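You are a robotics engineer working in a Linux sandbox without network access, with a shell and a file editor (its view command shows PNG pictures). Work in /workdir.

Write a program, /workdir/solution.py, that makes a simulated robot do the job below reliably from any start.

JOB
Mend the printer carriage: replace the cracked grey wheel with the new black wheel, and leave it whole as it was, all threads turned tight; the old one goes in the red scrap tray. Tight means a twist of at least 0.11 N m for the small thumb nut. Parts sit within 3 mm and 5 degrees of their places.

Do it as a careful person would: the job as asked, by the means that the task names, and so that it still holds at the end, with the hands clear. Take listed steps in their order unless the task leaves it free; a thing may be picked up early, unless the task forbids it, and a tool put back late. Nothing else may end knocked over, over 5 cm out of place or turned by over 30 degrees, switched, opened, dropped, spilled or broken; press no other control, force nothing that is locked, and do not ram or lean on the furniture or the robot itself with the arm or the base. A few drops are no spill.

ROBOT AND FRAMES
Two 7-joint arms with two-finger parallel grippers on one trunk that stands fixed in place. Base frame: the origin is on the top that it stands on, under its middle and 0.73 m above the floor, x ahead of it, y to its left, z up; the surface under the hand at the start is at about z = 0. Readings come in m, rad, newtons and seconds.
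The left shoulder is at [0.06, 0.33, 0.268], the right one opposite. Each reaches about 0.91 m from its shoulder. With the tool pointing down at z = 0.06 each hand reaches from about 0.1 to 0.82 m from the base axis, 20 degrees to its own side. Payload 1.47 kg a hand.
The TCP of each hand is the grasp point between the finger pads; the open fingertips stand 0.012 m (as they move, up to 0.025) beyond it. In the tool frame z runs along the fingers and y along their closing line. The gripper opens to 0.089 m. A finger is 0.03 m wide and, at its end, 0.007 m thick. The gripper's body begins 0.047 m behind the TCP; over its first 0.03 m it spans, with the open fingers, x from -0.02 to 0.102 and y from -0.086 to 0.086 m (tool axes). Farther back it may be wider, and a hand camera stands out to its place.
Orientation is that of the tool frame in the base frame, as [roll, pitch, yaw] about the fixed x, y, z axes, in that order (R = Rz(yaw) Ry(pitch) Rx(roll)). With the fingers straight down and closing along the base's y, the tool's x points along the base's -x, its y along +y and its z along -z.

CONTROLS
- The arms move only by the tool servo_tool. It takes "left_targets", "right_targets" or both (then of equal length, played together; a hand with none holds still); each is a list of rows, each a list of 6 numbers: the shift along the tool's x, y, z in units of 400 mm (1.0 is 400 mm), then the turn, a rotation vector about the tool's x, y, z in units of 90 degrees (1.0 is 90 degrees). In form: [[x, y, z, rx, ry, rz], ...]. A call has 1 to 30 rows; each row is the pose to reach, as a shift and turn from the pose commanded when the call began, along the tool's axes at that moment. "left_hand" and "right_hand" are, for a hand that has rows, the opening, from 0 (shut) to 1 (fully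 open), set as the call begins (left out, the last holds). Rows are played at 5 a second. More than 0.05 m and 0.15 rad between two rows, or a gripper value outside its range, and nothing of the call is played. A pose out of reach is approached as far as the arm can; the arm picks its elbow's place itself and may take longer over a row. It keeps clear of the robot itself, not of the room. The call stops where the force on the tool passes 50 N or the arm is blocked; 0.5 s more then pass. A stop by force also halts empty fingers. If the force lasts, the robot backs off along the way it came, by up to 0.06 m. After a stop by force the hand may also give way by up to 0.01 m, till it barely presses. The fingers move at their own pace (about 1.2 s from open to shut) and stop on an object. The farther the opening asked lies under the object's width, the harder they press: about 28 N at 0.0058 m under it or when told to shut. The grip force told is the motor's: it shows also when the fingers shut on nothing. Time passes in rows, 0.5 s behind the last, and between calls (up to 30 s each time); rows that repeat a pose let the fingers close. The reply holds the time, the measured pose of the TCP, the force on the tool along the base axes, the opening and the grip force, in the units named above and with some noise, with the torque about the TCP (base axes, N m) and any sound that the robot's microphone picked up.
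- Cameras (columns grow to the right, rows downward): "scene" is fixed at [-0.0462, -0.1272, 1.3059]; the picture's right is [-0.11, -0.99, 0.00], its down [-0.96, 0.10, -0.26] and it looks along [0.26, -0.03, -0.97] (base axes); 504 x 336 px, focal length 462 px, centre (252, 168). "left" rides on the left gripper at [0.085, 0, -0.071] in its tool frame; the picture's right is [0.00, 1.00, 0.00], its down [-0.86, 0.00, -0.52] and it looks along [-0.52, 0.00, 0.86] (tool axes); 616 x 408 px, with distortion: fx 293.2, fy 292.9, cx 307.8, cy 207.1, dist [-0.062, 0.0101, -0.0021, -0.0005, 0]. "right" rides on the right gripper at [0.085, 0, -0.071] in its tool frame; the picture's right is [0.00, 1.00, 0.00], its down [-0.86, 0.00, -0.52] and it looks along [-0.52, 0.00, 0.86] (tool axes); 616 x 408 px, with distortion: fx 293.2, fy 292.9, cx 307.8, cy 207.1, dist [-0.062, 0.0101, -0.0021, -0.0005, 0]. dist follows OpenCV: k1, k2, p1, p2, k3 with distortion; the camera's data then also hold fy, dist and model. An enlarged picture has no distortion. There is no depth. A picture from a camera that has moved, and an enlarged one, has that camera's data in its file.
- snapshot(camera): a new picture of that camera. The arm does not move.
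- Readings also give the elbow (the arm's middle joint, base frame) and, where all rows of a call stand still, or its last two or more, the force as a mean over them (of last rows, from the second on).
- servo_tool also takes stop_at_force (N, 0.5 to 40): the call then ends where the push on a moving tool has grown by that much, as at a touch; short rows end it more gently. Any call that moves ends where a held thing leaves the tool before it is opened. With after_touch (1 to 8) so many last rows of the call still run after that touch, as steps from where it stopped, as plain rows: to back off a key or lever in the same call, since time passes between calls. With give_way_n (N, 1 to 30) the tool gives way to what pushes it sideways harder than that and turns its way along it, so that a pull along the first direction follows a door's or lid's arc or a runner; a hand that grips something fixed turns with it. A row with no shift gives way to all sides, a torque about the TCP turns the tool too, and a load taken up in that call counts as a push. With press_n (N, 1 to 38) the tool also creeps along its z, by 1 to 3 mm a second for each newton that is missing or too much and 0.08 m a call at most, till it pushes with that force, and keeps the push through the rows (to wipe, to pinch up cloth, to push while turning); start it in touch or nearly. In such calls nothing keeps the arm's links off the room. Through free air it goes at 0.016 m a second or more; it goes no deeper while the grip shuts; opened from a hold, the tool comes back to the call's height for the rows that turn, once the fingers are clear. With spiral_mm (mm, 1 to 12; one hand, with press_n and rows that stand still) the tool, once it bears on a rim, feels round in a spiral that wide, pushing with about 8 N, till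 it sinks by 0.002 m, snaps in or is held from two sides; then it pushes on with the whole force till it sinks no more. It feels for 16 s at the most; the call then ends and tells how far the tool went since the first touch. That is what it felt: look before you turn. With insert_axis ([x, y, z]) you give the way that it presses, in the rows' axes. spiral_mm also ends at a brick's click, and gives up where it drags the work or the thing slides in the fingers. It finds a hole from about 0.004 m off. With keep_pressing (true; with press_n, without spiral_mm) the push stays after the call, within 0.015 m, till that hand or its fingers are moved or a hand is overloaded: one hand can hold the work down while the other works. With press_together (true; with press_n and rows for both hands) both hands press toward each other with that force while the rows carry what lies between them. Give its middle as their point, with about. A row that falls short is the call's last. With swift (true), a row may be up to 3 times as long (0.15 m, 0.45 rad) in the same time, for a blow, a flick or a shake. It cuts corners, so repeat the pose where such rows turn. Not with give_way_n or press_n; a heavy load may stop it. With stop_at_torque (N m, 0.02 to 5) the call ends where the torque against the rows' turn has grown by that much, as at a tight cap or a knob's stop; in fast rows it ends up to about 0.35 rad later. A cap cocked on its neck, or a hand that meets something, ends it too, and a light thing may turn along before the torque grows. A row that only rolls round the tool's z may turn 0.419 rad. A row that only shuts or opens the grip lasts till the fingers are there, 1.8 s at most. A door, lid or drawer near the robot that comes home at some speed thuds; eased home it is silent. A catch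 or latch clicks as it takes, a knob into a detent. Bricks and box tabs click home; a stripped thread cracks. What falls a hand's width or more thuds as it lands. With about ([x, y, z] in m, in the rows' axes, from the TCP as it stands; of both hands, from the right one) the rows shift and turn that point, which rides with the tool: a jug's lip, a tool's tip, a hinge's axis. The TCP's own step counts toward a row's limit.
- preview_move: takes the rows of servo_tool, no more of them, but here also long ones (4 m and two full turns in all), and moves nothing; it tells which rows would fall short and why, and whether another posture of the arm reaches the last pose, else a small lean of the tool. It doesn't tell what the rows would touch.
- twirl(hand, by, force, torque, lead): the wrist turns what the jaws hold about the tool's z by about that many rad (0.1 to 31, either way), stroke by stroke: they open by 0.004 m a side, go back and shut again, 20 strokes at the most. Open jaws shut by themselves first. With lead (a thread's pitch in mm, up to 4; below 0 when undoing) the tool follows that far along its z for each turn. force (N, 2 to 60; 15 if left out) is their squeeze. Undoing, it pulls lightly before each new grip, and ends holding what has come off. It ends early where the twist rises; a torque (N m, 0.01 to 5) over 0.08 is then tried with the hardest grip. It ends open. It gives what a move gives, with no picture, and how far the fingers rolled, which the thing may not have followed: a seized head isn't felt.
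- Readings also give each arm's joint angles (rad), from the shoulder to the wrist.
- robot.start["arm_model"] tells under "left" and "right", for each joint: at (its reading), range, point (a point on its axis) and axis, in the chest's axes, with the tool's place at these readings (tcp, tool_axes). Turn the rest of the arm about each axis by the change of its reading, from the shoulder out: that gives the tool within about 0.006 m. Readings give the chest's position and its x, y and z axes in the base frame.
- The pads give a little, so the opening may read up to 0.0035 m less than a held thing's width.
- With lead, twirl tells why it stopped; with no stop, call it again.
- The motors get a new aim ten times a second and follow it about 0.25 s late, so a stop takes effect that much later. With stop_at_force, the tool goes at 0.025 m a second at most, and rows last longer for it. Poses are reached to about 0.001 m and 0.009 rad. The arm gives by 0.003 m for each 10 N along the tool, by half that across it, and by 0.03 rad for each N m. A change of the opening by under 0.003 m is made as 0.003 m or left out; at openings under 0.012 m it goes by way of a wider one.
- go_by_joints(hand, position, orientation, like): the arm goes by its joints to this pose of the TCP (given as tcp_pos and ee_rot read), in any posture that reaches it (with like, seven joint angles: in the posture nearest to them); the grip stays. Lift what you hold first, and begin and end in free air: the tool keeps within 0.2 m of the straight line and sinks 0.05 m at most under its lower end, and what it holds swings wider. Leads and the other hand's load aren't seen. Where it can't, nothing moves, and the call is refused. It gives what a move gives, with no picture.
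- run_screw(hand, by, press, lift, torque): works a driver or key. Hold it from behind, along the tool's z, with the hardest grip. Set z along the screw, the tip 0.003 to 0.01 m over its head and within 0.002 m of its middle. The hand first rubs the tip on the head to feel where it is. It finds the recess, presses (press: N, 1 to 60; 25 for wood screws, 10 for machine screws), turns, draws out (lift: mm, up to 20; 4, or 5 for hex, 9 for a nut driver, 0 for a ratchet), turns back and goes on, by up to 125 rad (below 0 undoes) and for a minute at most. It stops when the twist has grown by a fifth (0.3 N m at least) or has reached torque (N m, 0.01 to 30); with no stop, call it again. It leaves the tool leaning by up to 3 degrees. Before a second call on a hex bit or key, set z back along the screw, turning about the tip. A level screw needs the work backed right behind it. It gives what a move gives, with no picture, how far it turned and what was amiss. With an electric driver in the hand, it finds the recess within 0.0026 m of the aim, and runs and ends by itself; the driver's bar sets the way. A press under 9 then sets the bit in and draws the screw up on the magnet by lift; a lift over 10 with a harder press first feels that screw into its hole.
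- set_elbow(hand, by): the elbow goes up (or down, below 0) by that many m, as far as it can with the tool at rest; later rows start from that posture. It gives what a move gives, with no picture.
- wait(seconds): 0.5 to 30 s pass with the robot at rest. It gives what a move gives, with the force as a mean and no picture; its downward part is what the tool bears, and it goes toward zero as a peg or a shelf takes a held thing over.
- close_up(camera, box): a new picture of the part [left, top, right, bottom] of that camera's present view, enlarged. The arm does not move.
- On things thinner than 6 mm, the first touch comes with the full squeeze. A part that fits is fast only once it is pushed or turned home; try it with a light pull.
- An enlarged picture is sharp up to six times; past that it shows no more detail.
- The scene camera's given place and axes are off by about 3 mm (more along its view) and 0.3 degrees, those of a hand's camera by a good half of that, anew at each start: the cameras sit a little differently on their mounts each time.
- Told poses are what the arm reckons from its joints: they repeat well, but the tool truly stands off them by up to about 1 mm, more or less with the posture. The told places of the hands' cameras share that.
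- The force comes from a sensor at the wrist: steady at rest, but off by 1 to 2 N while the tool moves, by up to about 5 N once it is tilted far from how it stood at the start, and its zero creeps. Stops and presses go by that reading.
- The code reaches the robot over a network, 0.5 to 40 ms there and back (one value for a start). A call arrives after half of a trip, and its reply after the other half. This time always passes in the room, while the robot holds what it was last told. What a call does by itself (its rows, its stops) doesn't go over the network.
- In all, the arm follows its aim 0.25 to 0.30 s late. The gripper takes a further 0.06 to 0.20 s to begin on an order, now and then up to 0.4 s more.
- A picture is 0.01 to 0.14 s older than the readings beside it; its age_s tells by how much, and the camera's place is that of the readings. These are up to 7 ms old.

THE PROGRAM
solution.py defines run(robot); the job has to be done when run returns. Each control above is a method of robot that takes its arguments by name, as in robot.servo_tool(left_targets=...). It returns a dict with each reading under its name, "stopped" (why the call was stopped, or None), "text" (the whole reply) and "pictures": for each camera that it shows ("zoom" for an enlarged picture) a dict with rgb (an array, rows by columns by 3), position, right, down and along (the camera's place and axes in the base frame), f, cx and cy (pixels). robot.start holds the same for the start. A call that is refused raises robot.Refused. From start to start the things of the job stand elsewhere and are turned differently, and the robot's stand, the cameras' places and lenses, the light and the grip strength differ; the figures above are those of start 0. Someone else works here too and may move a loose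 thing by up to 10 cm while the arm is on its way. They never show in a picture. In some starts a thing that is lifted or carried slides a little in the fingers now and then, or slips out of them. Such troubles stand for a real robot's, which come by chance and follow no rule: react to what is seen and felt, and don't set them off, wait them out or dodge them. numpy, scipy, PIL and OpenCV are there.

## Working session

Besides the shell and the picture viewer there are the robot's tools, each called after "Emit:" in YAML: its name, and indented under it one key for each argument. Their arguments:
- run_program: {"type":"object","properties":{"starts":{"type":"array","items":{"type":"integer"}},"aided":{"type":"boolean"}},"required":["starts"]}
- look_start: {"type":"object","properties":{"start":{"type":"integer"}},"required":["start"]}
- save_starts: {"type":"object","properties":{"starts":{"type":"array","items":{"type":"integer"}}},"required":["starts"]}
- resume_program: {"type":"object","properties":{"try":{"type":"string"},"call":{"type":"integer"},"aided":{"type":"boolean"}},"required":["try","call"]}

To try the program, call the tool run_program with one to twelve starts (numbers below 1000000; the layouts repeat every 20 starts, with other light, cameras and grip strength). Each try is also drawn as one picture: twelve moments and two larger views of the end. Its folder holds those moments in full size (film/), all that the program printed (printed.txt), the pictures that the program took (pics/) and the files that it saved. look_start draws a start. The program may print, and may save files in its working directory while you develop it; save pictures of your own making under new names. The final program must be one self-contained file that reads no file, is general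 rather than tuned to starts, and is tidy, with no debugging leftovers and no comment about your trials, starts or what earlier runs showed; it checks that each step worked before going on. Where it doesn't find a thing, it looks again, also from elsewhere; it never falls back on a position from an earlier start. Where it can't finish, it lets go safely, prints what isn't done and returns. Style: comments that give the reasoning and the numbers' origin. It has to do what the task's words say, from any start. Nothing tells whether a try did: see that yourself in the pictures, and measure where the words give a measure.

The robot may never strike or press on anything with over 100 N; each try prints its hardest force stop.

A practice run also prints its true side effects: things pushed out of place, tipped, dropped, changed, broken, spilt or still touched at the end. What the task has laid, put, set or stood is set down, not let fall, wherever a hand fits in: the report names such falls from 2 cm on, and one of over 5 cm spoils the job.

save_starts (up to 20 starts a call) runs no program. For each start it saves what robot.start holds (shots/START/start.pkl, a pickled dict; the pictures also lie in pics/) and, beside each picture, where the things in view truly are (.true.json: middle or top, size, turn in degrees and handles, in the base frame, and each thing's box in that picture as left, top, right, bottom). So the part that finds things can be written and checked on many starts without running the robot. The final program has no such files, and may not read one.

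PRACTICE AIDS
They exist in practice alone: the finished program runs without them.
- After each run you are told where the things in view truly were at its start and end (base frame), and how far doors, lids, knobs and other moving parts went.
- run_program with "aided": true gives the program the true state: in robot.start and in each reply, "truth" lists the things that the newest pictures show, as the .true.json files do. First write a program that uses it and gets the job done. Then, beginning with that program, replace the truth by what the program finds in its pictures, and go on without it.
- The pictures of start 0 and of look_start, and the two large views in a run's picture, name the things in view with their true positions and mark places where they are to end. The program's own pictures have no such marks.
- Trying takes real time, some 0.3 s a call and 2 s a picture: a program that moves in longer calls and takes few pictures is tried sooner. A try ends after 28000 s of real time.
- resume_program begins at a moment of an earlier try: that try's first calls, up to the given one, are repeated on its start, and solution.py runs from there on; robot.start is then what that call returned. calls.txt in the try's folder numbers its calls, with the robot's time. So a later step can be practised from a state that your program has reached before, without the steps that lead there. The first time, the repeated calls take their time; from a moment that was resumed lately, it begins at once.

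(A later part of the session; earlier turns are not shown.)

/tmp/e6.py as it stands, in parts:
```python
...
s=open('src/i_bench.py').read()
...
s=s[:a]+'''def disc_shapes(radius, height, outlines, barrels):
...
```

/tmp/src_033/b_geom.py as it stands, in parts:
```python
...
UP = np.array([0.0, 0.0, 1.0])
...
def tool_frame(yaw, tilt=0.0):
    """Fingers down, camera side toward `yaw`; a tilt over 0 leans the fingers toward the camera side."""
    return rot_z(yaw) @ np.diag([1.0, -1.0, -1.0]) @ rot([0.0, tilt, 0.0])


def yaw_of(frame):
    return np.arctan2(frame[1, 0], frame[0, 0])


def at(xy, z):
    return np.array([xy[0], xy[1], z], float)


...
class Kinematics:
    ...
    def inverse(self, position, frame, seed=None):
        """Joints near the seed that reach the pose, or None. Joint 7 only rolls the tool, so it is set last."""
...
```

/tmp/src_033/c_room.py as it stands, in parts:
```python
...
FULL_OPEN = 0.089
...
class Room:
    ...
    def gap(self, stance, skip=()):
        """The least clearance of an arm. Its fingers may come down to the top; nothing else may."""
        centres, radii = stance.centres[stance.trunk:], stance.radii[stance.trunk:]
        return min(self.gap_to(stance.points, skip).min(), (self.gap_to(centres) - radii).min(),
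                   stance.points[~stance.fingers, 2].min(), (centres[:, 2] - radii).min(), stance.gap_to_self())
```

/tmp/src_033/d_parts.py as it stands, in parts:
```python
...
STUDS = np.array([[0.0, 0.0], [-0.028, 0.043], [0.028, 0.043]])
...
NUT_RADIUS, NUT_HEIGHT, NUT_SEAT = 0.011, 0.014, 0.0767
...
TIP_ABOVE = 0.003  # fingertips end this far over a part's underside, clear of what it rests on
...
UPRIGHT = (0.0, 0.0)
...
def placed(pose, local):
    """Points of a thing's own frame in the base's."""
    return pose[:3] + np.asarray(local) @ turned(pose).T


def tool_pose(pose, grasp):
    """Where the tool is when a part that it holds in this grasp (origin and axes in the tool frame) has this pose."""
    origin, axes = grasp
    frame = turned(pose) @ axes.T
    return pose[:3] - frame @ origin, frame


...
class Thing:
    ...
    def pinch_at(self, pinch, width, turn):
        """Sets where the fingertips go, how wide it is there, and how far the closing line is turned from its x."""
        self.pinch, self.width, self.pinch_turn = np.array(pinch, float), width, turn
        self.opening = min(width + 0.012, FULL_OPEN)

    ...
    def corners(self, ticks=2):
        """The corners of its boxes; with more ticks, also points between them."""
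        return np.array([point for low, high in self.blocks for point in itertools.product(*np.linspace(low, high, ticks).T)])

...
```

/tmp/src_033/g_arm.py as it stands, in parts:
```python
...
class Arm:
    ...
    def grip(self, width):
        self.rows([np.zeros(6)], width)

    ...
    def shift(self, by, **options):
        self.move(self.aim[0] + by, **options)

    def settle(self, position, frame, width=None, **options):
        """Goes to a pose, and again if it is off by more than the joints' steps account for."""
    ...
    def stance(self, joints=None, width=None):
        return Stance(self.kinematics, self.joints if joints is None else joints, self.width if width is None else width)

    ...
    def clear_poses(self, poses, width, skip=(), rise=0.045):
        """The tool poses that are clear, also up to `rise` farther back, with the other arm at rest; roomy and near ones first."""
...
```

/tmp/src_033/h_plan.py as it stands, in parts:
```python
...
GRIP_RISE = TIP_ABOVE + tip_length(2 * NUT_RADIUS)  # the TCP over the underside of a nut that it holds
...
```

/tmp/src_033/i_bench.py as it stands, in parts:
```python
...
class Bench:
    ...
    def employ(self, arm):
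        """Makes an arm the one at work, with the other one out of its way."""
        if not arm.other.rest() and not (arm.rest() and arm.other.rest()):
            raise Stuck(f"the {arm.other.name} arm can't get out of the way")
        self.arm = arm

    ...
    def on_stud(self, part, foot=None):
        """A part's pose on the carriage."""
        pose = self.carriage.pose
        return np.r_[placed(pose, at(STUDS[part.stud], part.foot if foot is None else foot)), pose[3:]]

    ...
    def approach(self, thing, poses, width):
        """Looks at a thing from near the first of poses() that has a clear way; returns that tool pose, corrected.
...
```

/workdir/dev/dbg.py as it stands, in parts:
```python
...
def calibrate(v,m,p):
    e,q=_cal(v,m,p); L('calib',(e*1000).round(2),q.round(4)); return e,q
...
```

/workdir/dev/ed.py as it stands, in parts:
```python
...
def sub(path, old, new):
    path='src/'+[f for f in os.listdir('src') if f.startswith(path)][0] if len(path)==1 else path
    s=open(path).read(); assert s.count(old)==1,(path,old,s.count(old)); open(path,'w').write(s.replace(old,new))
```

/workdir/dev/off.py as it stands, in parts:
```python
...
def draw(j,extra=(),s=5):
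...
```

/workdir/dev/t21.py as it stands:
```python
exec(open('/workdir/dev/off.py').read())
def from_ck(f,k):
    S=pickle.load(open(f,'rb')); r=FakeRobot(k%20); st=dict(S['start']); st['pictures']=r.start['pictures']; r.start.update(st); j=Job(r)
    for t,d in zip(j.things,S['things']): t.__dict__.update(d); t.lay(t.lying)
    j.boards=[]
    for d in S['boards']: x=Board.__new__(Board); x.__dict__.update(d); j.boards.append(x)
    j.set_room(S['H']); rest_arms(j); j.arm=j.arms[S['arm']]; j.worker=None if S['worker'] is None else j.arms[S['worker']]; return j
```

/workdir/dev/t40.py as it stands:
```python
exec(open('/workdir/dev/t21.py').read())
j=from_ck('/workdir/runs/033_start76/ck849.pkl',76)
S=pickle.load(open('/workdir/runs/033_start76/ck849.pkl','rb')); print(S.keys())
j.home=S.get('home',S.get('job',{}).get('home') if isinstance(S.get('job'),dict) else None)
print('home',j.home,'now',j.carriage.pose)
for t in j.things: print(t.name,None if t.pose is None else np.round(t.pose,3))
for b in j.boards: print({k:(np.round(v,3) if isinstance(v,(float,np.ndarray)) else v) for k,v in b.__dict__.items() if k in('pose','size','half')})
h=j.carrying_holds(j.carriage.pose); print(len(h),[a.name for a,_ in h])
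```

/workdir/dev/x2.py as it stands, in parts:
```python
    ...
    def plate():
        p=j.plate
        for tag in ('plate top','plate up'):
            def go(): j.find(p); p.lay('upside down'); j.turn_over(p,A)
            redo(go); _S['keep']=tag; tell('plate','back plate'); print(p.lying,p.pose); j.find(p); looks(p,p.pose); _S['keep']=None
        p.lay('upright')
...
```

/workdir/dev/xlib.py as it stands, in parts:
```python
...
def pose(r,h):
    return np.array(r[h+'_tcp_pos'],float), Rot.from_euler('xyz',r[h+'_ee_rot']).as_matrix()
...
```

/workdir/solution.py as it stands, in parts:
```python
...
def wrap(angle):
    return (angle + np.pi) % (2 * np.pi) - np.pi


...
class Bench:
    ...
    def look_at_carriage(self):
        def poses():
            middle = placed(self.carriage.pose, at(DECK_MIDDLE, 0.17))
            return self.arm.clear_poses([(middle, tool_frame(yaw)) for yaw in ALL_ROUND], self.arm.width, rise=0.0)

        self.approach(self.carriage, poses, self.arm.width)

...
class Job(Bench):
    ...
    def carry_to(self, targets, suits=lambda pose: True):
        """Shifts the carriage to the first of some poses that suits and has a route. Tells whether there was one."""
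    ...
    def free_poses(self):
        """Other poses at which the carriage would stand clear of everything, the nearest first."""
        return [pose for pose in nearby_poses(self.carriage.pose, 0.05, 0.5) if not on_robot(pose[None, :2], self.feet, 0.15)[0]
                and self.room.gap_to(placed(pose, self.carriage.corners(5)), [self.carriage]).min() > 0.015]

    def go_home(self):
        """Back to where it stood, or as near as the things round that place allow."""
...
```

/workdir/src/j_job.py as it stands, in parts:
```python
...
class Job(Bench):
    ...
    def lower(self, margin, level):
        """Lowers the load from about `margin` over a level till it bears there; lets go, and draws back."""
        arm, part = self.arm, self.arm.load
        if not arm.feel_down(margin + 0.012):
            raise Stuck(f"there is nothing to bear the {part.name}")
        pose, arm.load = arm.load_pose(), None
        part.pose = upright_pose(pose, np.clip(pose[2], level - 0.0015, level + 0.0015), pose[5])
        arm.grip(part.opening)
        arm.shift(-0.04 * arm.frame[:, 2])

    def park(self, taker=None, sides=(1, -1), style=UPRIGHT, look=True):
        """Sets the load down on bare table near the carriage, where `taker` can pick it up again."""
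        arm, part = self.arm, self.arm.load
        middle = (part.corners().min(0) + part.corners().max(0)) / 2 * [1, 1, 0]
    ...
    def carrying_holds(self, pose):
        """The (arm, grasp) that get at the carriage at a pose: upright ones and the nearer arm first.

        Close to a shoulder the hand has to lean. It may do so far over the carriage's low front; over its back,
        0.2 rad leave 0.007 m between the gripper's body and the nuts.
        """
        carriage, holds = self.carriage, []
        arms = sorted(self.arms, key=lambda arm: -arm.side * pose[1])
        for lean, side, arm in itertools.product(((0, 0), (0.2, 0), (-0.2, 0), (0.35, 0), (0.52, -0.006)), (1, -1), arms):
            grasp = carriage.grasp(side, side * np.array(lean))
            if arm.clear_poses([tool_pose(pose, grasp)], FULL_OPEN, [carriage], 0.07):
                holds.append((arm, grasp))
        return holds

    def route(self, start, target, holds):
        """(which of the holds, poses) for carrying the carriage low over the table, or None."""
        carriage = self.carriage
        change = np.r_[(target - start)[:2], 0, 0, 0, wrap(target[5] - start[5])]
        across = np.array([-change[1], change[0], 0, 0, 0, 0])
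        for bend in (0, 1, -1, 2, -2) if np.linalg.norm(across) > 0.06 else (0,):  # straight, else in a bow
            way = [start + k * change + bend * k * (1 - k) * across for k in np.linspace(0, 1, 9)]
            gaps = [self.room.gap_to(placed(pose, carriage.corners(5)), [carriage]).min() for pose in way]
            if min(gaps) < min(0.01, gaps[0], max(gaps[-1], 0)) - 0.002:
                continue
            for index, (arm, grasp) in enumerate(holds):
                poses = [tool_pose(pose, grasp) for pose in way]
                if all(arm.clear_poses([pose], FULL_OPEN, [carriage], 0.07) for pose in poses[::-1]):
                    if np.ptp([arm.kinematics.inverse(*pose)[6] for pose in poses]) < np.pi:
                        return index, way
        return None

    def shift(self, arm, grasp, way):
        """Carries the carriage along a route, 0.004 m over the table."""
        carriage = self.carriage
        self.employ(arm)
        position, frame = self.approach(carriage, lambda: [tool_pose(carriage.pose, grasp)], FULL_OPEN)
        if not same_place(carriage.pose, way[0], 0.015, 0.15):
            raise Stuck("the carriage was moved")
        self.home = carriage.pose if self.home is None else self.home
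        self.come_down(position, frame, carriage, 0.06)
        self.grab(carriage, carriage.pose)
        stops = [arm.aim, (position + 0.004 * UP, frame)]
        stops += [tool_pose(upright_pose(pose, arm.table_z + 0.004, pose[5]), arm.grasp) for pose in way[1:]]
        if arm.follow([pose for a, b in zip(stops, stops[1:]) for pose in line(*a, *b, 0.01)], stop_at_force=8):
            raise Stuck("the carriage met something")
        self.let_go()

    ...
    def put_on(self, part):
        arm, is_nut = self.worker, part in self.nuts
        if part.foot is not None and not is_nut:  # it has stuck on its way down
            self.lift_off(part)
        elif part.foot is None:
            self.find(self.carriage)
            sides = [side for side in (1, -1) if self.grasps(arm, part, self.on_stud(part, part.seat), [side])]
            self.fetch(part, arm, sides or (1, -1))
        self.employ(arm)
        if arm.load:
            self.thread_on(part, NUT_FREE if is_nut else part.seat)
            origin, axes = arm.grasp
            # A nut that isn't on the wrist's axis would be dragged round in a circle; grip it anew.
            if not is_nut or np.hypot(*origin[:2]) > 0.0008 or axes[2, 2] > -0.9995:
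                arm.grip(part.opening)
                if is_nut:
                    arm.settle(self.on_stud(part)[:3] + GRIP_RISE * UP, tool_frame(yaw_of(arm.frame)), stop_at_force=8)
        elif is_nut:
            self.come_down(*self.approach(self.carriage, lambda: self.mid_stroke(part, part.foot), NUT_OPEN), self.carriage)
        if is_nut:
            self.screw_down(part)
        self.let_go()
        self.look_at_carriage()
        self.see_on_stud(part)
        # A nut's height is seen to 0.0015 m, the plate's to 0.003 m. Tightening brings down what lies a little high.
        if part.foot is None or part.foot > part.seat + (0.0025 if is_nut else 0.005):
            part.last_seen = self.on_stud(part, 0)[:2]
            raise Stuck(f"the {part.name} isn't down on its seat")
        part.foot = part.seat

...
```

```bash
cd /workdir && cat >> dev/t40.py <<'E'
ex=[(placed(j.home,c),(255,0,255)) for c in j.carriage.corners()]
cv2.imwrite('/tmp/m76.png',draw(j,ex,5)[:,:,::-1])
c=j.carriage
for lean, side, arm in itertools.product(((0, 0), (0.2, 0), (-0.2, 0), (0.35, 0), (0.52, -0.006)), (1, -1), j.arms):
    grasp = c.grasp(side, side * np.array(lean)); p,F=tool_pose(c.pose,grasp); other=arm.other.stance(arm.other.rest_joints)
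    r=[]
    for back in (0,0.035,0.07):
        q=arm.kinematics.inverse(p-back*F[:,2],F,None)
        r.append(None if q is None else (round(q[6],2),round(arm.gap(q,other,FULL_OPEN,[c])*1000,1)))
    print(lean,side,arm.name,r)
E
python dev/t40.py | tail -20; ls runs/033_start76 runs/033_start76/film | head -50 | tr '\n' ' '
```

```text
(0, 0) 1 left [(np.float64(-1.93), np.float64(-6.6)), (np.float64(-1.93), np.float64(8.0)), (np.float64(-1.93), np.float64(25.5))]
(0, 0) 1 right [(np.float64(-2.98), np.float64(-6.6)), (np.float64(-2.98), np.float64(8.0)), (np.float64(-2.98), np.float64(25.5))]
(0, 0) -1 left [(np.float64(1.21), np.float64(-6.5)), (np.float64(1.21), np.float64(8.0)), (np.float64(1.21), np.float64(25.5))]
(0, 0) -1 right [(np.float64(0.17), np.float64(-6.6)), (np.float64(0.17), np.float64(8.0)), (np.float64(0.17), np.float64(25.5))]
(0.2, 0) 1 left [(np.float64(-2.25), np.float64(-8.8)), (np.float64(-2.22), np.float64(2.5)), (np.float64(-2.21), np.float64(16.7))]
(0.2, 0) 1 right [(np.float64(-3.0), np.float64(-8.7)), (np.float64(-3.0), np.float64(2.6)), (np.float64(-3.0), np.float64(16.7))]
(0.2, 0) -1 left [(np.float64(0.89), np.float64(-8.8)), (np.float64(0.92), np.float64(2.6)), (np.float64(0.94), np.float64(16.7))]
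(0.2, 0) -1 right [(np.float64(0.14), np.float64(-8.8)), (np.float64(0.14), np.float64(2.6)), (np.float64(0.14), np.float64(16.7))]
(-0.2, 0) 1 left [(np.float64(-1.5), np.float64(-4.5)), (np.float64(-1.56), np.float64(13.1)), (np.float64(-1.6), np.float64(35.3))]
(-0.2, 0) 1 right [(np.float64(-2.92), np.float64(-4.4)), (np.float64(-2.92), np.float64(13.1)), (np.float64(-2.92), np.float64(35.4))]
(-0.2, 0) -1 left [(np.float64(1.64), np.float64(-4.4)), (np.float64(1.58), np.float64(13.1)), (np.float64(1.54), np.float64(35.3))]
(-0.2, 0) -1 right [(np.float64(0.22), np.float64(-4.5)), (np.float64(0.22), np.float64(13.0)), (np.float64(0.22), np.float64(35.4))]
(0.35, 0) 1 left [(np.float64(-2.42), np.float64(-10.4)), (np.float64(-2.39), np.float64(-4.9)), (np.float64(-2.37), np.float64(6.1))]
(0.35, 0) 1 right [(np.float64(-3.0), np.float64(-10.4)), None, None]
(0.35, 0) -1 left [(np.float64(0.72), np.float64(-14.5)), (np.float64(0.75), np.float64(-7.2)), (np.float64(0.78), np.float64(0.8))]
(0.35, 0) -1 right [(np.float64(0.14), np.float64(-14.6)), None, None]
(0.52, -0.006) 1 left [(np.float64(-2.56), np.float64(-12.6)), (np.float64(-2.53), np.float64(-8.0)), (np.float64(-2.5), np.float64(-4.6))]
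(0.52, -0.006) 1 right [None, None, None]
(0.52, -0.006) -1 left [(np.float64(0.59), np.float64(-24.3)), (np.float64(0.62), np.float64(-20.4)), (np.float64(0.64), np.float64(-13.6))]
(0.52, -0.006) -1 right [None, None, None]
runs/033_start76: calls.txt ck0.pkl ck153.pkl ck193.pkl ck234.pkl ck275.pkl ck298.pkl ck302.pkl ck328.pkl ck357.pkl ck388.pkl ck446.pkl ck48.pkl ck507.pkl ck574.pkl ck849.pkl film film.png log.txt pics printed.txt solution.py  runs/033_start76/film: 00_0s.png 01_63s.png 02_109s.png 03_177s.png 04_279s.png 05_444s.png 06_615s.png 07_803s.png 08_1004s.png 09_1243s.png 10_1536s.png 11_1848s.png 
```

View /tmp/m76.png

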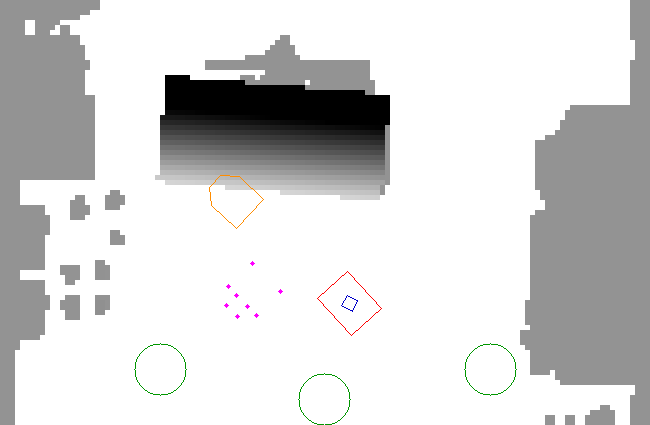

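```bash
cd /workdir && cat src/d_parts.py && sed -n 1,140p src/i_bench.py
```

```text
# ----------------------------------------------------------------------------
# The parts. Sizes are in m, measured in close-ups. The carriage's frame has its origin under the
# stud at the foot of the T-shaped back plate, x along the T's bar and y toward that bar.
# A pose is (x, y, z, lean about x, lean about y, yaw).
# ----------------------------------------------------------------------------

STUDS = np.array([[0.0, 0.0], [-0.028, 0.043], [0.028, 0.043]])
STUD_RADIUS, STUD_TOP = 0.0025, 0.088
DECK_MIDDLE, DECK_HALF, DECK_Z = np.array([0.0, 0.0217]), np.array([0.040, 0.0317]), 0.044
WHEEL_RADIUS, WHEEL_HEIGHT, WHEEL_SEAT = 0.012, 0.010, 0.054
PLATE_WIDTH, PLATE_HEIGHT, PLATE_SEAT = 0.017, 0.012, 0.064
PLATE_OUTLINE = np.array([[-0.0085, -0.0085], [0.0085, -0.0085], [0.0085, 0.0345], [0.037, 0.0345],
                          [0.037, 0.0515], [-0.037, 0.0515], [-0.037, 0.0345], [-0.0085, 0.0345]])
NUT_RADIUS, NUT_HEIGHT, NUT_SEAT = 0.011, 0.014, 0.0767
BOSS_RADIUS, BOSS_HEIGHT = 0.0075, 0.004  # a nut stands on a boss, and the plate on three as high
PITCH, THREAD = 0.0008, 12 * np.pi  # M5; the nut comes free after six turns
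LEAD = PITCH / (2 * np.pi)
NUT_FREE = NUT_SEAT + LEAD * THREAD
TRAY_HALF, TRAY_HEIGHT, TRAY_FLOOR = np.array([0.040, 0.050]), 0.024, 0.004
TIP_ABOVE = 0.003  # fingertips end this far over a part's underside, clear of what it rests on
ALL_ROUND = np.radians(np.arange(0, 360, 15))

# Styles of grasp: the hand's tilt, and where the part sits along the 0.03 m wide pads. A part that lies close
# to something is taken with the pads' edge. Leaning by 10 degrees takes the hand's body off a wall that the part
# touches; leaning farther, under an overhang, leaves only the pads' lower corners to grip with.
UPRIGHT = (0.0, 0.0)
STYLES = [(0.0, 0.01), (0.0, -0.01), UPRIGHT] + [(t, 0.01 * np.sign(t)) for t in np.radians([10, -10])]
STYLES += [(t, -0.013 * np.sign(t)) for t in np.radians([15, -15, 25, -25, 35, -35])]


def turned(pose):
    return rot([pose[3], pose[4], 0.0]) @ rot_z(pose[5])


def upright_pose(xy, z=0.0, yaw=0.0):
    return np.array([xy[0], xy[1], z, 0.0, 0.0, yaw])


def placed(pose, local):
    """Points of a thing's own frame in the base's."""
    return pose[:3] + np.asarray(local) @ turned(pose).T


def tool_pose(pose, grasp):
    """Where the tool is when a part that it holds in this grasp (origin and axes in the tool frame) has this pose."""
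    origin, axes = grasp
    frame = turned(pose) @ axes.T
    return pose[:3] - frame @ origin, frame


def grasp_of(pose, position, frame):
    return (pose[:3] - position) @ frame, frame.T @ turned(pose)


def same_place(a, b, distance, angle):
    return np.linalg.norm(a[:2] - b[:2]) < distance and abs(wrap(a[5] - b[5])) < angle


class Thing:
    """One of the job's things: the boxes that it fills, its outline, and where and how wide it is pinched."""

    def __init__(self, name, kind, shapes, width=0.0, pinch=(0, 0, TIP_ABOVE), seat=0.0, stud=0):
        self.name, self.kind, self.shapes, self.usual_pinch = name, kind, shapes, (pinch, width, 0.0)
        self.seat, self.stud = seat, stud   # its place on the carriage
        self.foot = None                    # its height on the carriage, while it is on
        self.pose = self.last_seen = None   # its pose while it stands by itself and is known; else where to look
        self.lay("upright")
        self.pinch_at(*self.usual_pinch)

    def lay(self, lying):
        """Takes on the boxes and the outline that it has when it lies that way. On its side, its top faces -y."""
        blocks, self.model = self.shapes[lying]
        self.lying, self.blocks = lying, np.array(blocks, float)
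        self.round = (self.kind == "nut" or "wheel" in self.kind) and lying != "on its side"

    def pinch_at(self, pinch, width, turn):
        """Sets where the fingertips go, how wide it is there, and how far the closing line is turned from its x."""
        self.pinch, self.width, self.pinch_turn = np.array(pinch, float), width, turn
        self.opening = min(width + 0.012, FULL_OPEN)

    def pinches(self):
        """The usual one, and those across it: a disc on its side by its faces, the plate by an end of its bar."""
        if self.lying == "on its side":
            return [self.usual_pinch, (self.usual_pinch[0], np.ptp(self.corners()[:, 1]), np.pi / 2)]
        ends = (1, -1) if self.kind == "plate" else ()
        return [self.usual_pinch] + [((0.026 * end, STUDS[1, 1], TIP_ABOVE), PLATE_WIDTH, end * np.pi / 2) for end in ends]

    def corners(self, ticks=2):
        """The corners of its boxes; with more ticks, also points between them."""
        return np.array([point for low, high in self.blocks for point in itertools.product(*np.linspace(low, high, ticks).T)])

    def gap_to(self, points):
        local = (points - self.pose[:3]) @ turned(self.pose)
        return np.min([box_gap(local, low, high) for low, high in self.blocks], axis=0)

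    def grasp(self, side=1, style=UPRIGHT):
        """The camera to one side of the closing line or the other, and the fingers' lowest corners at its pinch."""
        tilt, along_pads = style
        frame = tool_frame(side * np.pi / 2 + self.pinch_turn, tilt)
        tips = self.pinch + (0.015 * abs(np.sin(tilt)) + along_pads * np.sin(tilt)) * UP
        if self.lying == "upside down" or tilt * along_pads > 0:  # its wide part is lower, or the pads' edge higher
            tips -= TIP_ABOVE / 2 * UP
        return np.array([along_pads, 0, tip_length(self.width)]) - tips @ frame, frame.T

    def spun(self, pose):
        """The poses that look the same."""
        return [np.r_[pose[:5], yaw] for yaw in ALL_ROUND] if self.round else [pose]

# ----------------------------------------------------------------------------
# The bench: what is where, and how a hand gets to it
# ----------------------------------------------------------------------------

SEEN = 0.5  # share of an outline that has to lie on edges; shadows and glare take some of it


def disc_shapes(radius, height, outlines, barrels):
    """The boxes and the outline of a nut or a wheel, for the ways that it can lie."""
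    return {"upright": ([((-radius, -radius, 0), (radius, radius, height))], Model(outlines)),
            "on its side": ([((-radius, -height / 2, 0), (radius, height / 2, 2 * radius))], SideModel(barrels))}


def wheel_shapes():
    return disc_shapes(WHEEL_RADIUS, WHEEL_HEIGHT, wheel_outlines(), [(WHEEL_RADIUS, -0.003, 0.003)])


def nut_shapes():
    half, shoulder = NUT_HEIGHT / 2, NUT_HEIGHT - BOSS_HEIGHT
    shapes = disc_shapes(NUT_RADIUS, NUT_HEIGHT, nut_outlines(),
                         [(NUT_RADIUS, -half, shoulder - half), (BOSS_RADIUS, shoulder - half, half)])
    underside = [circle((0, 0), z, radius) for z, radius in ((shoulder, 0.0107), (NUT_HEIGHT, 0.0071), (NUT_HEIGHT, 0.00365))]
    return {**shapes, "upside down": (shapes["upright"][0], Model(underside))}


def plate_shapes():
    blocks = [((-0.0085, -0.0085, 0), (0.0085, 0.0345, PLATE_HEIGHT)), ((-0.037, 0.0345, 0), (0.037, 0.0515, PLATE_HEIGHT))]
    bosses = [circle(xy, PLATE_HEIGHT, radius) for xy in STUDS for radius in (0.004, 0.0057)]
    return {"upright": (blocks, Model(plate_outlines())),
            "upside down": (blocks, Model([polygon(PLATE_OUTLINE, PLATE_HEIGHT - BOSS_HEIGHT), *bosses]))}


def tray_blocks():
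    (x, y), z, wall = TRAY_HALF, TRAY_HEIGHT, 0.003
    return [((-x, -y, 0), (x, y, 0)), ((-x, -y, 0), (wall - x, y, z)), ((x - wall, -y, 0), (x, y, z)),
            ((-x, -y, 0), (x, wall - y, z)), ((-x, y - wall, 0), (x, y, z))]


class Bench:
    def __init__(self, robot):
        readings = dict(robot.start)
        left, right = self.arms = [Arm(robot, name, readings) for name in ("left", "right")]
        left.other, right.other, self.arm = right, left, right  # self.arm is the one at work
        self.feet = np.array([arm.kinematics.foot for arm in self.arms])
        # The carriage is pinched by its deck, between the nozzle and the two wheels that stand flush with its edges.
        body, nozzle = ((-0.040, -0.012, 0), (0.040, 0.055, 0.096)), ((-0.016, -0.040, 0), (0.016, -0.012, 0.050))
        self.carriage = Thing("carriage", "carriage", {"upright": ([body, nozzle], None)},
                              2 * DECK_HALF[0], (0, 0.006, DECK_Z - 0.004))
        self.tray = Thing("scrap tray", "tray", {"upright": (tray_blocks(), None)})
        # The plate is pinched by the T's stem, with the fingers just short of its bar.
        self.plate = Thing("back plate", "plate", plate_shapes(), PLATE_WIDTH, (0, 0.016, TIP_ABOVE), PLATE_SEAT)
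        self.nuts = [Thing(f"thumb nut {stud + 1}", "nut", nut_shapes(), 2 * NUT_RADIUS, seat=NUT_SEAT, stud=stud)
                     for stud in range(3)]
        self.old, self.new = (Thing(kind, kind, wheel_shapes(), 2 * WHEEL_RADIUS, seat=WHEEL_SEAT)
                              for kind in ("grey wheel", "black wheel"))
        for part in (self.old, self.plate, *self.nuts):
            part.foot = part.seat
        self.things = [self.carriage, self.tray, self.new, self.old, self.plate, *self.nuts]
        self.boards, self.bare, self.surveys = [], np.zeros(MAP_SHAPE[:2], bool), 0
        self.set_room(np.zeros(MAP_SHAPE[:2]))

    def set_room(self, heights):
        self.room = self.arms[0].room = self.arms[1].room = Room(heights, self.things)

    def employ(self, arm):
        """Makes an arm the one at work, with the other one out of its way."""
        if not arm.other.rest() and not (arm.rest() and arm.other.rest()):
            raise Stuck(f"the {arm.other.name} arm can't get out of the way")
        self.arm = arm

    def missing(self):
        return [thing for thing in self.things
                if thing.pose is None and thing.foot is None and not any(arm.load is thing for arm in self.arms)]

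    def on_stud(self, part, foot=None):
        """A part's pose on the carriage."""
        pose = self.carriage.pose
        return np.r_[placed(pose, at(STUDS[part.stud], part.foot if foot is None else foot)), pose[3:]]

    # ---- seeing

    def carriage_models(self):
        """Its outline with the parts that are on it; then also with the missing ones, which may have fallen back on."""
        for fallen in [[]] + [[part] for part in self.missing() if part.seat and part.last_seen is not None]:
            feet = {part: part.seat if part in fallen else part.foot for part in self.things}
            wheels = [stud != self.old.stud or bool(feet[self.old] or feet[self.new]) for stud in range(3)]
            yield carriage_model(wheels, bool(feet[self.plate]), [feet[nut] for nut in self.nuts])

    def see(self, thing, guess):
        """Looks for a thing up to 0.012 m from a pose, and sets or clears its pose. Returns the picture."""
        arm, thing.pose, thing.last_seen = self.arm, None, guess[:2]
        if thing is self.tray:  # it has no sharp edges, and there is room to spare in it
            view = arm.snapshot()
            thing.pose = next((pose for score, pose in likely_places("tray", [view], self.boards)
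                               if score > 0.35 and same_place(pose, guess, 0.04, np.inf)), None)
            return view
        models = [thing.model]
        if thing is self.carriage:
            models, guess = list(self.carriage_models()), upright_pose(guess, arm.table_z, guess[5])
        view, turn = arm.close_up(models[0], guess, 0.016), 0.0 if thing.round else 0.3
        fits = [(*fit_level(view, model, guess, turn, arm.doubt), model) for model in models]
        pose, support, thing.model = max(fits, key=lambda item: item[1])
        if support > SEEN:
            thing.pose = pose
        return view

    def see_on_stud(self, part):
        """Looks whether a part is on its stud, and how high. The carriage has to be in view."""
        arm, foot = self.arm, part.seat
        part.lay("upright")
        # Under the TCP the camera sees it at 30 degrees, so a part that sits high seems to lie off its stud.
        arm.travel([(at(self.on_stud(part, 0), arm.position[2]), arm.aim[1])])
        view = arm.close_up(part.model, self.on_stud(part, foot), 0.012)
        for reach in (0.004, 0.001):
            pose, support = fit(view, part.model, self.on_stud(part, foot), (0.002, 0.002, 0, 0, 0, 0), reach)
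            sight, off = placed(pose, part.model.middle) - view.origin, (self.on_stud(part, foot) - pose)[:2]
            share = off @ sight[:2] / (sight[:2] @ sight[:2])
            foot += share * sight[2]
        there = support > SEEN and np.linalg.norm(off - share * sight[:2]) < 0.0015 and foot > part.seat - 0.003
        part.foot = foot if there else None

    def see_in_hand(self):
        """Finds how the load sits in the fingers now: it can only have slid along the pads and turned between them."""
        arm, part = self.arm, self.arm.load
        guess, (origin, axes) = arm.load_pose(), arm.grasp
        view, pinch = arm.close_up(part.model, guess, 0.008, past_load=False), origin + axes @ part.pinch
        free, fits = (0.003, 0.003, 0.001, 0.05, 0.05, 0.0 if part.round else 0.02), []
        for drop, lean in itertools.product((0.0, 0.003, 0.006, -0.003), (0.0, 0.07, -0.07, 0.15, -0.15, 0.3, -0.3)):
            turn = rot([0, lean, 0])
            trial = arm.load_pose((pinch + turn @ (origin - pinch) + [0, 0, drop], turn @ axes))
            pose, support = fit(view, part.model, trial, free, 0.004)
            fits.append((support - 15 * np.linalg.norm((pose - guess)[:3]), support, pose))  # in doubt, it has stayed put
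            if support > 0.8:
                break
        _, support, pose = max(fits, key=lambda item: item[0])
        if support > SEEN:
            arm.carry(part, pose)
        return support > SEEN
```

```bash
cd /workdir && python - <<'E'
exec(open('/workdir/dev/ed.py').read())
sub('j','''            origin, axes = arm.grasp
            # A nut that isn't on the wrist's axis would be dragged round in a circle; grip it anew.
            if not is_nut or np.hypot(*origin[:2]) > 0.0008 or axes[2, 2] > -0.9995:
                arm.grip(part.opening)
                if is_nut:
                    arm.settle(self.on_stud(part)[:3] + GRIP_RISE * UP, tool_frame(yaw_of(arm.frame)), stop_at_force=8)
''','''            arm.grip(part.opening)
            # A nut is gripped anew. Off the wrist's axis it would be dragged round in a circle, and if the push
            # has slid it up the pads, the fingertips would rub on the plate.
            if is_nut:
                arm.settle(self.on_stud(part)[:3] + GRIP_RISE * UP, tool_frame(yaw_of(arm.frame)), stop_at_force=8)
''')
sub('j','''        """The (arm, grasp) that get at the carriage at a pose: upright ones and the nearer arm first.

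        Close to a shoulder the hand has to lean. It may do so far over the carriage's low front; over its back,
        0.2 rad leave 0.007 m between the gripper's body and the nuts.
        """
        carriage, holds = self.carriage, []
        arms = sorted(self.arms, key=lambda arm: -arm.side * pose[1])
        for lean, side, arm in itertools.product(((0, 0), (0.2, 0), (-0.2, 0), (0.35, 0), (0.52, -0.006)), (1, -1), arms):
            grasp = carriage.grasp(side, side * np.array(lean))
            if arm.clear_poses([tool_pose(pose, grasp)], FULL_OPEN, [carriage], 0.07):
                holds.append((arm, grasp))
        return holds
''','''        """The (arm, grasp, pinch) that get at the carriage at a pose: upright ones and the nearer arm first.

        Close to a shoulder the hand has to lean. It may do so far over the carriage's low front; over its back,
        0.2 rad leave 0.007 m between the gripper's body and the nuts. If the deck can't be had, a tight nut is a handle.
        """
        carriage, holds = self.carriage, []
        arms = sorted(self.arms, key=lambda arm: -arm.side * pose[1])
        by_deck = [(carriage.usual_pinch, lean) for lean in (UPRIGHT, (0.2, 0), (-0.2, 0), (0.35, 0), (0.52, -0.006))]
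        by_nut = [((at(STUDS[nut.stud], NUT_SEAT + TIP_ABOVE), nut.width, turn), UPRIGHT)
                  for nut in self.tight for turn in (0, np.pi / 2)]
        for ways in (by_deck, by_nut):
            for (pinch, lean), side, arm in itertools.product(ways, (1, -1), arms):
                carriage.pinch_at(*pinch)
                grasp = carriage.grasp(side, side * np.array(lean))
                if arm.clear_poses([tool_pose(pose, grasp)], carriage.opening, [carriage], 0.07):
                    holds.append((arm, grasp, pinch))
            if holds:
                break
        return holds
''')
sub('j','''            for index, (arm, grasp) in enumerate(holds):
                poses = [tool_pose(pose, grasp) for pose in way]
                if all(arm.clear_poses([pose], FULL_OPEN, [carriage], 0.07) for pose in poses[::-1]):
''','''            for index, (arm, grasp, pinch) in enumerate(holds):
                carriage.pinch_at(*pinch)
                poses = [tool_pose(pose, grasp) for pose in way]
                if all(arm.clear_poses([pose], carriage.opening, [carriage], 0.07) for pose in poses[::-1]):
''')
sub('j','''    def shift(self, arm, grasp, way):
        """Carries the carriage along a route, 0.004 m over the table."""
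        carriage = self.carriage
        self.employ(arm)
        position, frame = self.approach(carriage, lambda: [tool_pose(carriage.pose, grasp)], FULL_OPEN)
''','''    def shift(self, arm, grasp, pinch, way):
        """Carries the carriage along a route, 0.004 m over the table."""
        carriage = self.carriage
        carriage.pinch_at(*pinch)
        self.employ(arm)
        position, frame = self.approach(carriage, lambda: [tool_pose(carriage.pose, grasp)], carriage.opening)
''')
E
sed -n 140,310p src/i_bench.py; cat dev/build.sh; ls dev
```

```text
    # ---- finding

    def hover(self, xy, z, yaws=ALL_ROUND):
        """Brings a camera over a place: that of the arm at work if it gets there."""
        for arm in (self.arm, self.arm.other):
            self.employ(arm)
            if arm.hover(xy, z, yaws):
                return True
        return False

    def inspect(self, thing, pose):
        """Looks from above whether a thing is at a place, and which way up."""
        thing.pose, thing.last_seen = None, pose[:2]
        if not self.hover(pose, 0.2):
            return
        if len(thing.shapes) == 1:
            self.see(thing, pose)
            return
        view, fits = self.arm.close_up(thing.shapes["upright"][1], pose, 0.016), []
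        for lying in sorted(thing.shapes, reverse=True):  # the side comes last: it takes long, and is seldom needed
            thing.lay(lying)
            turn, yaws = 0.0 if thing.round else 0.3, [pose[5]]
            if lying == "on its side":
                yaws = ALL_ROUND[::2] if max(fits)[0] < 0.8 else []
            for yaw in yaws:
                found, support = fit_level(view, thing.model, np.r_[pose[:5], yaw], turn, self.arm.doubt)
                fits.append((support - 0.1 * (lying == "on its side"), lying, tuple(found)))  # of many tries, one fits by chance
        support, lying, found = max(fits)
        thing.lay(lying)
        thing.pose = np.array(found) if support > SEEN else None

    def try_places(self, thing, views):
        """Takes a close look at the likeliest places of a thing in some pictures, till it is found."""
        kind = "open carriage" if thing is self.carriage and self.plate.foot is None else thing.kind
        others = [other for other in self.things if other.pose is not None and other is not self.tray]
        places = [pose for _, pose in likely_places(kind, views, self.boards)
                  if not on_robot(pose[None, :2], self.feet, 0.07)[0]
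                  and all(other.gap_to(at(pose, 0.005)[None])[0] > 0 for other in others)]
        for pose in places[:6]:
            if self.tray.pose is not None and self.tray.gap_to(pose[None, :3])[0] < 0.001:
                pose[2] = TRAY_FLOOR
            self.inspect(thing, pose)
            if thing.pose is not None:
                return
        thing.last_seen = places[0][:2] if places else None

    def survey(self):
        """Each hand takes a row of pictures over its half of the bench; each survey takes another row."""
        x, sweeps = (0.33, 0.40, 0.27)[self.surveys % 3], []
        self.surveys += 1
        for arm in self.arms:
            self.employ(arm)
            if not arm.rest():
                raise Stuck(f"the {arm.name} arm can't get to its side of the bench")
            sweeps.append([])
            for y in np.linspace(0.49, 0.04, 8):
                arm.move(at((x, y * arm.side), HIGH_Z), tool_frame(arm.side * np.pi / 2), step=0.04)
                sweeps[-1].append(arm.snapshot())
        views, points = sweeps[0] + sweeps[1], raised_points(sweeps, self.feet)
        self.boards = leaning_boards(points)
        self.bare |= bare_table(views, self.boards, self.feet, self.things)
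        self.set_room(height_map(self.bare, points, self.boards))
        nearer = []
        for thing in self.missing():
            self.try_places(thing, views)
            nearer.append(self.arm.snapshot())  # from nearer, a soft shadow no longer looks like an edge
        self.bare |= bare_table(nearer or views, self.boards, self.feet, self.things)
        self.set_room(height_map(self.bare, points, self.boards))

    def find(self, thing):
        """Finds a thing that has been moved or dropped: on its stud, round where it last was, then anywhere."""
        arm = self.arm
        if thing in self.missing() and thing.seat and thing.last_seen is not None:
            self.look_at_carriage()
            if np.linalg.norm(self.on_stud(thing, 0)[:2] - thing.last_seen) < 0.03:
                self.see_on_stud(thing)
        if thing in self.missing() and thing.last_seen is not None:
            near, views = thing.last_seen, []
            for quarter in range(3):  # from three sides, since the fingers and the carriage hide some of the table
                yaws = yaw_of(self.arm.frame) + (np.radians([100, -100, 60, -60]) if quarter else ALL_ROUND)
                if self.hover(near, 0.3, yaws):
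                    views.append(self.arm.snapshot())
            if views:
                self.try_places(thing, views)
        for _ in range(2):
            if thing in self.missing():
                self.survey()
        self.employ(arm)
        if thing in self.missing():
            raise Stuck(f"the {thing.name} is nowhere to be seen")

    # ---- getting there

    def vantages(self, thing, position, frame):
        """Tool poses for the last look at a thing, before the tool goes to this pose."""
        if thing in (self.carriage, self.tray):  # big things have to lie clear of the fingers in the picture
            middle = placed(thing.pose, at(DECK_MIDDLE * (thing is self.carriage), 0))
            return [(middle - frame @ [beside, 0, back], frame) for back in (0.17, 0.21) for beside in (0.03, 0.0)]
        # A hand that leans toward its camera sees at too flat an angle, so it looks before it leans.
        upright = [(at(position, z), tool_frame(yaw_of(frame))) for z in (0.1, 0.16, 0.22) if frame[2, 0] < -0.2]
        return upright + [(position - 0.06 * frame[:, 2], frame)]

    def approach(self, thing, poses, width):
        """Looks at a thing from near the first of poses() that has a clear way; returns that tool pose, corrected.

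        If the thing isn't where it was, it is found again, and the poses are worked out anew.
        """
        lying = thing.lying
        for _ in range(4):
            if thing.pose is None:
                self.find(thing)
            if thing.lying != lying:
                raise Stuck(f"the {thing.name} now lies {thing.lying}")
            arm, planned = self.arm, thing.pose
            for position, frame in poses():
                if arm.travel(self.vantages(thing, position, frame), width):
                    break
            else:
                raise Cramped(f"the {arm.name} hand can't get at the {thing.name}")
            self.see(thing, planned)
            if thing is self.tray and thing.pose is not None:
                thing.pose[5] = planned[5] + wrap(2 * (thing.pose[5] - planned[5])) / 2  # its two ends are alike
            if thing.pose is not None and same_place(thing.pose, planned, 0.006, 0.12):
                return tool_pose(thing.pose, grasp_of(planned, position, frame))
        raise Stuck(f"the {thing.name} doesn't stay where it is seen")

    def look_at_carriage(self):
        def poses():
            middle = placed(self.carriage.pose, at(DECK_MIDDLE, 0.17))
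            return self.arm.clear_poses([(middle, tool_frame(yaw)) for yaw in ALL_ROUND], self.arm.width, rise=0.0)

        self.approach(self.carriage, poses, self.arm.width)

    def come_down(self, position, frame, thing, back=0.04):
        """To a pose at a thing: by a checked way to `back` behind it, and then along the fingers, gently."""
        arm, behind = self.arm, position - back * frame[:, 2]
        if not arm.travel([(behind, frame)], skip=[thing]):
            arm.barred.append((position, frame))
            raise Cramped(f"the {arm.name} hand has no clear way down to the {thing.name}")
        arm.move(position - min(back, 0.004) * frame[:, 2], frame, stop_at_force=8)
        arm.settle(position, frame, stop_at_force=8)

    def calibrate(self):
        """Finds how the working arm's camera sits on its mount, from looks at the carriage at four rolls."""
        arm, carriage = self.arm, self.carriage
        if arm.calibrated:
            return
        self.look_at_carriage()
        middle, first = placed(carriage.pose, at(DECK_MIDDLE, 0)), carriage.pose
        stances = rolled_stances(arm.kinematics, middle, arm.joints)
        views, poses = [], []
        # Two of the looks are from higher up and steeper, which tells a shift of the camera from a turn.
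        for index, z, beside in ((3, 0.21, 0.07), (3, 0.15, 0), (13, 0.15, 0), (25, 0.15, 0), (35, 0.15, 0), (35, 0.21, 0.07)):
            frames = [stances[k].frame for k in (index, index + 3 * np.sign(19 - index))] if stances else []
            if arm.travel([(at(middle, z + up) - beside * f[:, 0], f) for up in (0, 0.05) for f in frames], FULL_OPEN):
                views.append(self.see(carriage, carriage.pose))
                if carriage.pose is None or not same_place(carriage.pose, first, 0.01, 0.04):
                    raise Stuck("the carriage was moved")
                poses.append(carriage.pose)
        if len(views) < 3:
            raise Cramped(f"the {arm.name} hand has no room to look at the carriage from all sides")
        arm.mount_error, pose = calibrate(views, carriage.model, poses)
        arm.table_z, arm.calibrated = pose[2], True
        self.see(carriage, pose)
#!/bin/bash
# build.sh [final | TRIES 'STEPS lambda' extra.py]
cd /workdir; cat src/*.py > solution.py
if [ "$1" != final ]; then
 printf '\nTRIES=%s\nSTEPS=%s\n' "${1:-6}" "${2:-lambda s:s}" >> solution.py; cat dev/dbg.py >> solution.py
 [ -n "$3" ] && cat "$3" >> solution.py
fi
python -c "import ast;ast.parse(open('/workdir/solution.py').read())" && wc -l solution.py
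build.sh
cam.py
ck.sh
dbg.py
dr.py
e1.py
e10.py
e11.py
e2.py
e20.py
e3.py
e4.py
e5.py
e6.py
e7.py
e8.py
e9.py
ed.py
kin0.py
lg.py
lib.py
mont.py
nr.py
off.py
ov.py
ov2.py
sl.py
st.py
t1.py
t10.py
t11.py
t12.py
t13.py
t14.py
t15.py
t16.py
t17.py
t18.py
t19.py
t2.py
t20.py
t21.py
t22.py
t23.py
t24.py
t25.py
t26.py
t27.py
t28.py
t29.py
t3.py
t30.py
t31.py
t32.py
t4.py
t40.py
t41.py
t5.py
t6.py
t7.py
t8.py
t9.py
truthroom.py
wi.py
wj.py
wk.py
x1.py
x2.py
x3.py
x4.py
x_ins.py
x_survey.py
xlib.py
```

```bash
cd /workdir && tail -45 dev/dbg.py; cat dev/x4.py | head -20
```

```text
_ts=tyre_shade
def tyre_shade(v,p):
    s=_ts(v,p); L('shade',round(s,2)); return s
_plans=Job.plans
def plans(self,swing):
    P=_plans(self,swing); L('plans',self.carriage.pose.round(3),[(p.worker.name[0],p.side,int(np.degrees(p.slope)+.5),round(float(p.gap)*1000),'R'*p.roomy) for p in P[:6]]); return P
Job.plans=plans
_att=Job.attempt
import pickle as _pk
def _save(j):
    T=j.things; ix=lambda x,l:None if x is None else l.index(x)
    st={k:v for k,v in j.arm.robot.start.items() if k not in('pictures','truth')}; st['pictures']=getattr(j,'_pics',None) or {h:dict(j.arm.robot.start['pictures'][h],rgb=None) for h in('left','right')}
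    _pk.dump(dict(start=getattr(j,'_start',st),things=[{k:v for k,v in t.__dict__.items() if k in('pose','foot','last_seen','stud','lying')} for t in T],
      arms=[dict(mount_error=a.mount_error,table_z=a.table_z,calibrated=a.calibrated,aim=a.aim,grasp=a.grasp,load=ix(a.load,T)) for a in j.arms],
      H=j.room.heights,bare=j.bare,boards=[b.__dict__ for b in j.boards],surveys=j.surveys,arm=ix(j.arm,j.arms),worker=ix(j.worker,j.arms),home=j.home,
      loose=[ix(n,T) for n in j.loose],tight=[ix(n,T) for n in j.tight],step=_S.get('step',0),n=_S['n']),open(f"ck{_S['n']}.pkl",'wb'))
def _restore(robot,S):
    st=dict(S['start']); st['pictures']={h:dict(p,rgb=np.zeros((408,616,3),np.uint8)) for h,p in st['pictures'].items()}
    j=Job(SimpleNamespace(start=st)); j._start=S['start']; j._pics=S['start']['pictures']; T=j.things
    for t,d in zip(T,S['things']): t.__dict__.update(d)
    for a,d in zip(j.arms,S['arms']): a.__dict__.update(d); a.robot=robot; a.load=None if d['load'] is None else T[d['load']]
    j.arm.readings.update(robot.start); j.bare,j.surveys,j.home=S['bare'],S['surveys'],S['home']; j.boards=[]
    for d in S['boards']: x=Board.__new__(Board); x.__dict__.update(d); j.boards.append(x)
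    j.set_room(S['H']); j.arm=j.arms[S['arm']]; j.worker=None if S['worker'] is None else j.arms[S['worker']]
    j.loose,j.tight=[T[i] for i in S['loose']],[T[i] for i in S['tight']]; _S['n'],_S['step']=S['n'],S['step']
    return j
def attempt(self,step,tries=TRIES):
    _save(self); r=_att(self,step,tries); _S['step']=_S.get('step',0)+1; return r
Job.attempt=attempt
_steps=Job.steps
Job.steps=lambda self:STEPS(_steps(self))
_run=run
def run(robot):
    try:
        if 'CK' in globals():
            import base64,zlib; S=_pk.loads(zlib.decompress(base64.b64decode(CK))); j=_restore(robot,S)
            if 'experiment' in globals(): experiment(j)
            else:
                try:
                    for _,step in j.steps()[S['step']:]: j.attempt(step)
                except Stuck as e: print('Not done',e)
                j.clear_away()
        else: _run(robot)
    except Exception: L(_tb.format_exc()); print(_tb.format_exc()[-500:])
    print(f"calls {_S['n']} clock {_S['clock']} real {_time.time()-_t0:.0f}")

def experiment(j):
    def tell(tag,part,key):
        p=part.pose; j.inspect(part,p)
        T=[t for t in j.arm.readings.get('truth',[]) if key in t['name']]; T.sort(key=lambda t:np.hypot(*(np.array(t['centre'][:2])-p[:2])))
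        print(tag,_S['n'],p[:3],part.lying,part.pose,[(t['centre'],t['yaw'],t['tilt']) for t in T][:1])
    def guard(f):
        try: f()
        except Stuck as e: print('stuck',e); j.let_go(); j.put_down()
    for part,key,k in ((j.nuts[0],'nut',3),(j.new,'black wheel',4),(j.new,'black wheel',3),(j.plate,'back plate',3)):
        def go(): j.find(part); j.pick_up(part,styles=(STYLES[k],)); j.park(); tell(key,part,key)
        guard(go)
    def cross():
        p=j.plate; j.find(p); p.pinch_at(*p.pinches()[1])
        try: j.pick_up(p,styles=STYLES)
        finally: p.pinch_at(*p.usual_pinch)
        j.park(); tell('cross',p,'back plate')
    guard(cross)
    def side():
        n=j.nuts[1]; j.find(n); n.lay('upside down'); j.turn_over(n,j.arm); print(n.lying); j.find(n); n.pinch_at(*n.pinches()[-1])
```

```bash
cd /workdir && cat > dev/x5.py <<'E'

def _x(j):
    j.tight=list(j.nuts); j.employ(j.arms[0] if j.carriage.pose[1]>0 else j.arms[1]); j.look_at_carriage(); j.calibrate(); j.look_at_carriage()
    j.home=j.carriage.pose
    far=[p for p in j.free_poses() if np.linalg.norm((p-j.home)[:2])>0.08 and abs(wrap(p[5]-j.home[5]))>0.9]
    ok=j.carry_to(far); print('away',ok,j.carriage.pose.round(3),'home',j.home.round(3))
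    j.go_home(); print('back',j.carriage.pose.round(3))
STEPS=lambda s:s[:1]+[('x',functools.partial(_x,s[0][1].__self__))] if hasattr(s[0][1],'__self__') else 1/0
E
dev/build.sh 2 'lambda s:s' dev/x5.py && sed -i 's/for ways in (by_deck, by_nut):/for ways in (by_nut,):/' solution.py && sed -n 1,45p dev/dbg.py | grep -n "wrap\|setattr" | head
```

```text
2426 solution.py
2:# ======== development wrapper ========
30:    setattr(cls,name,g)
```

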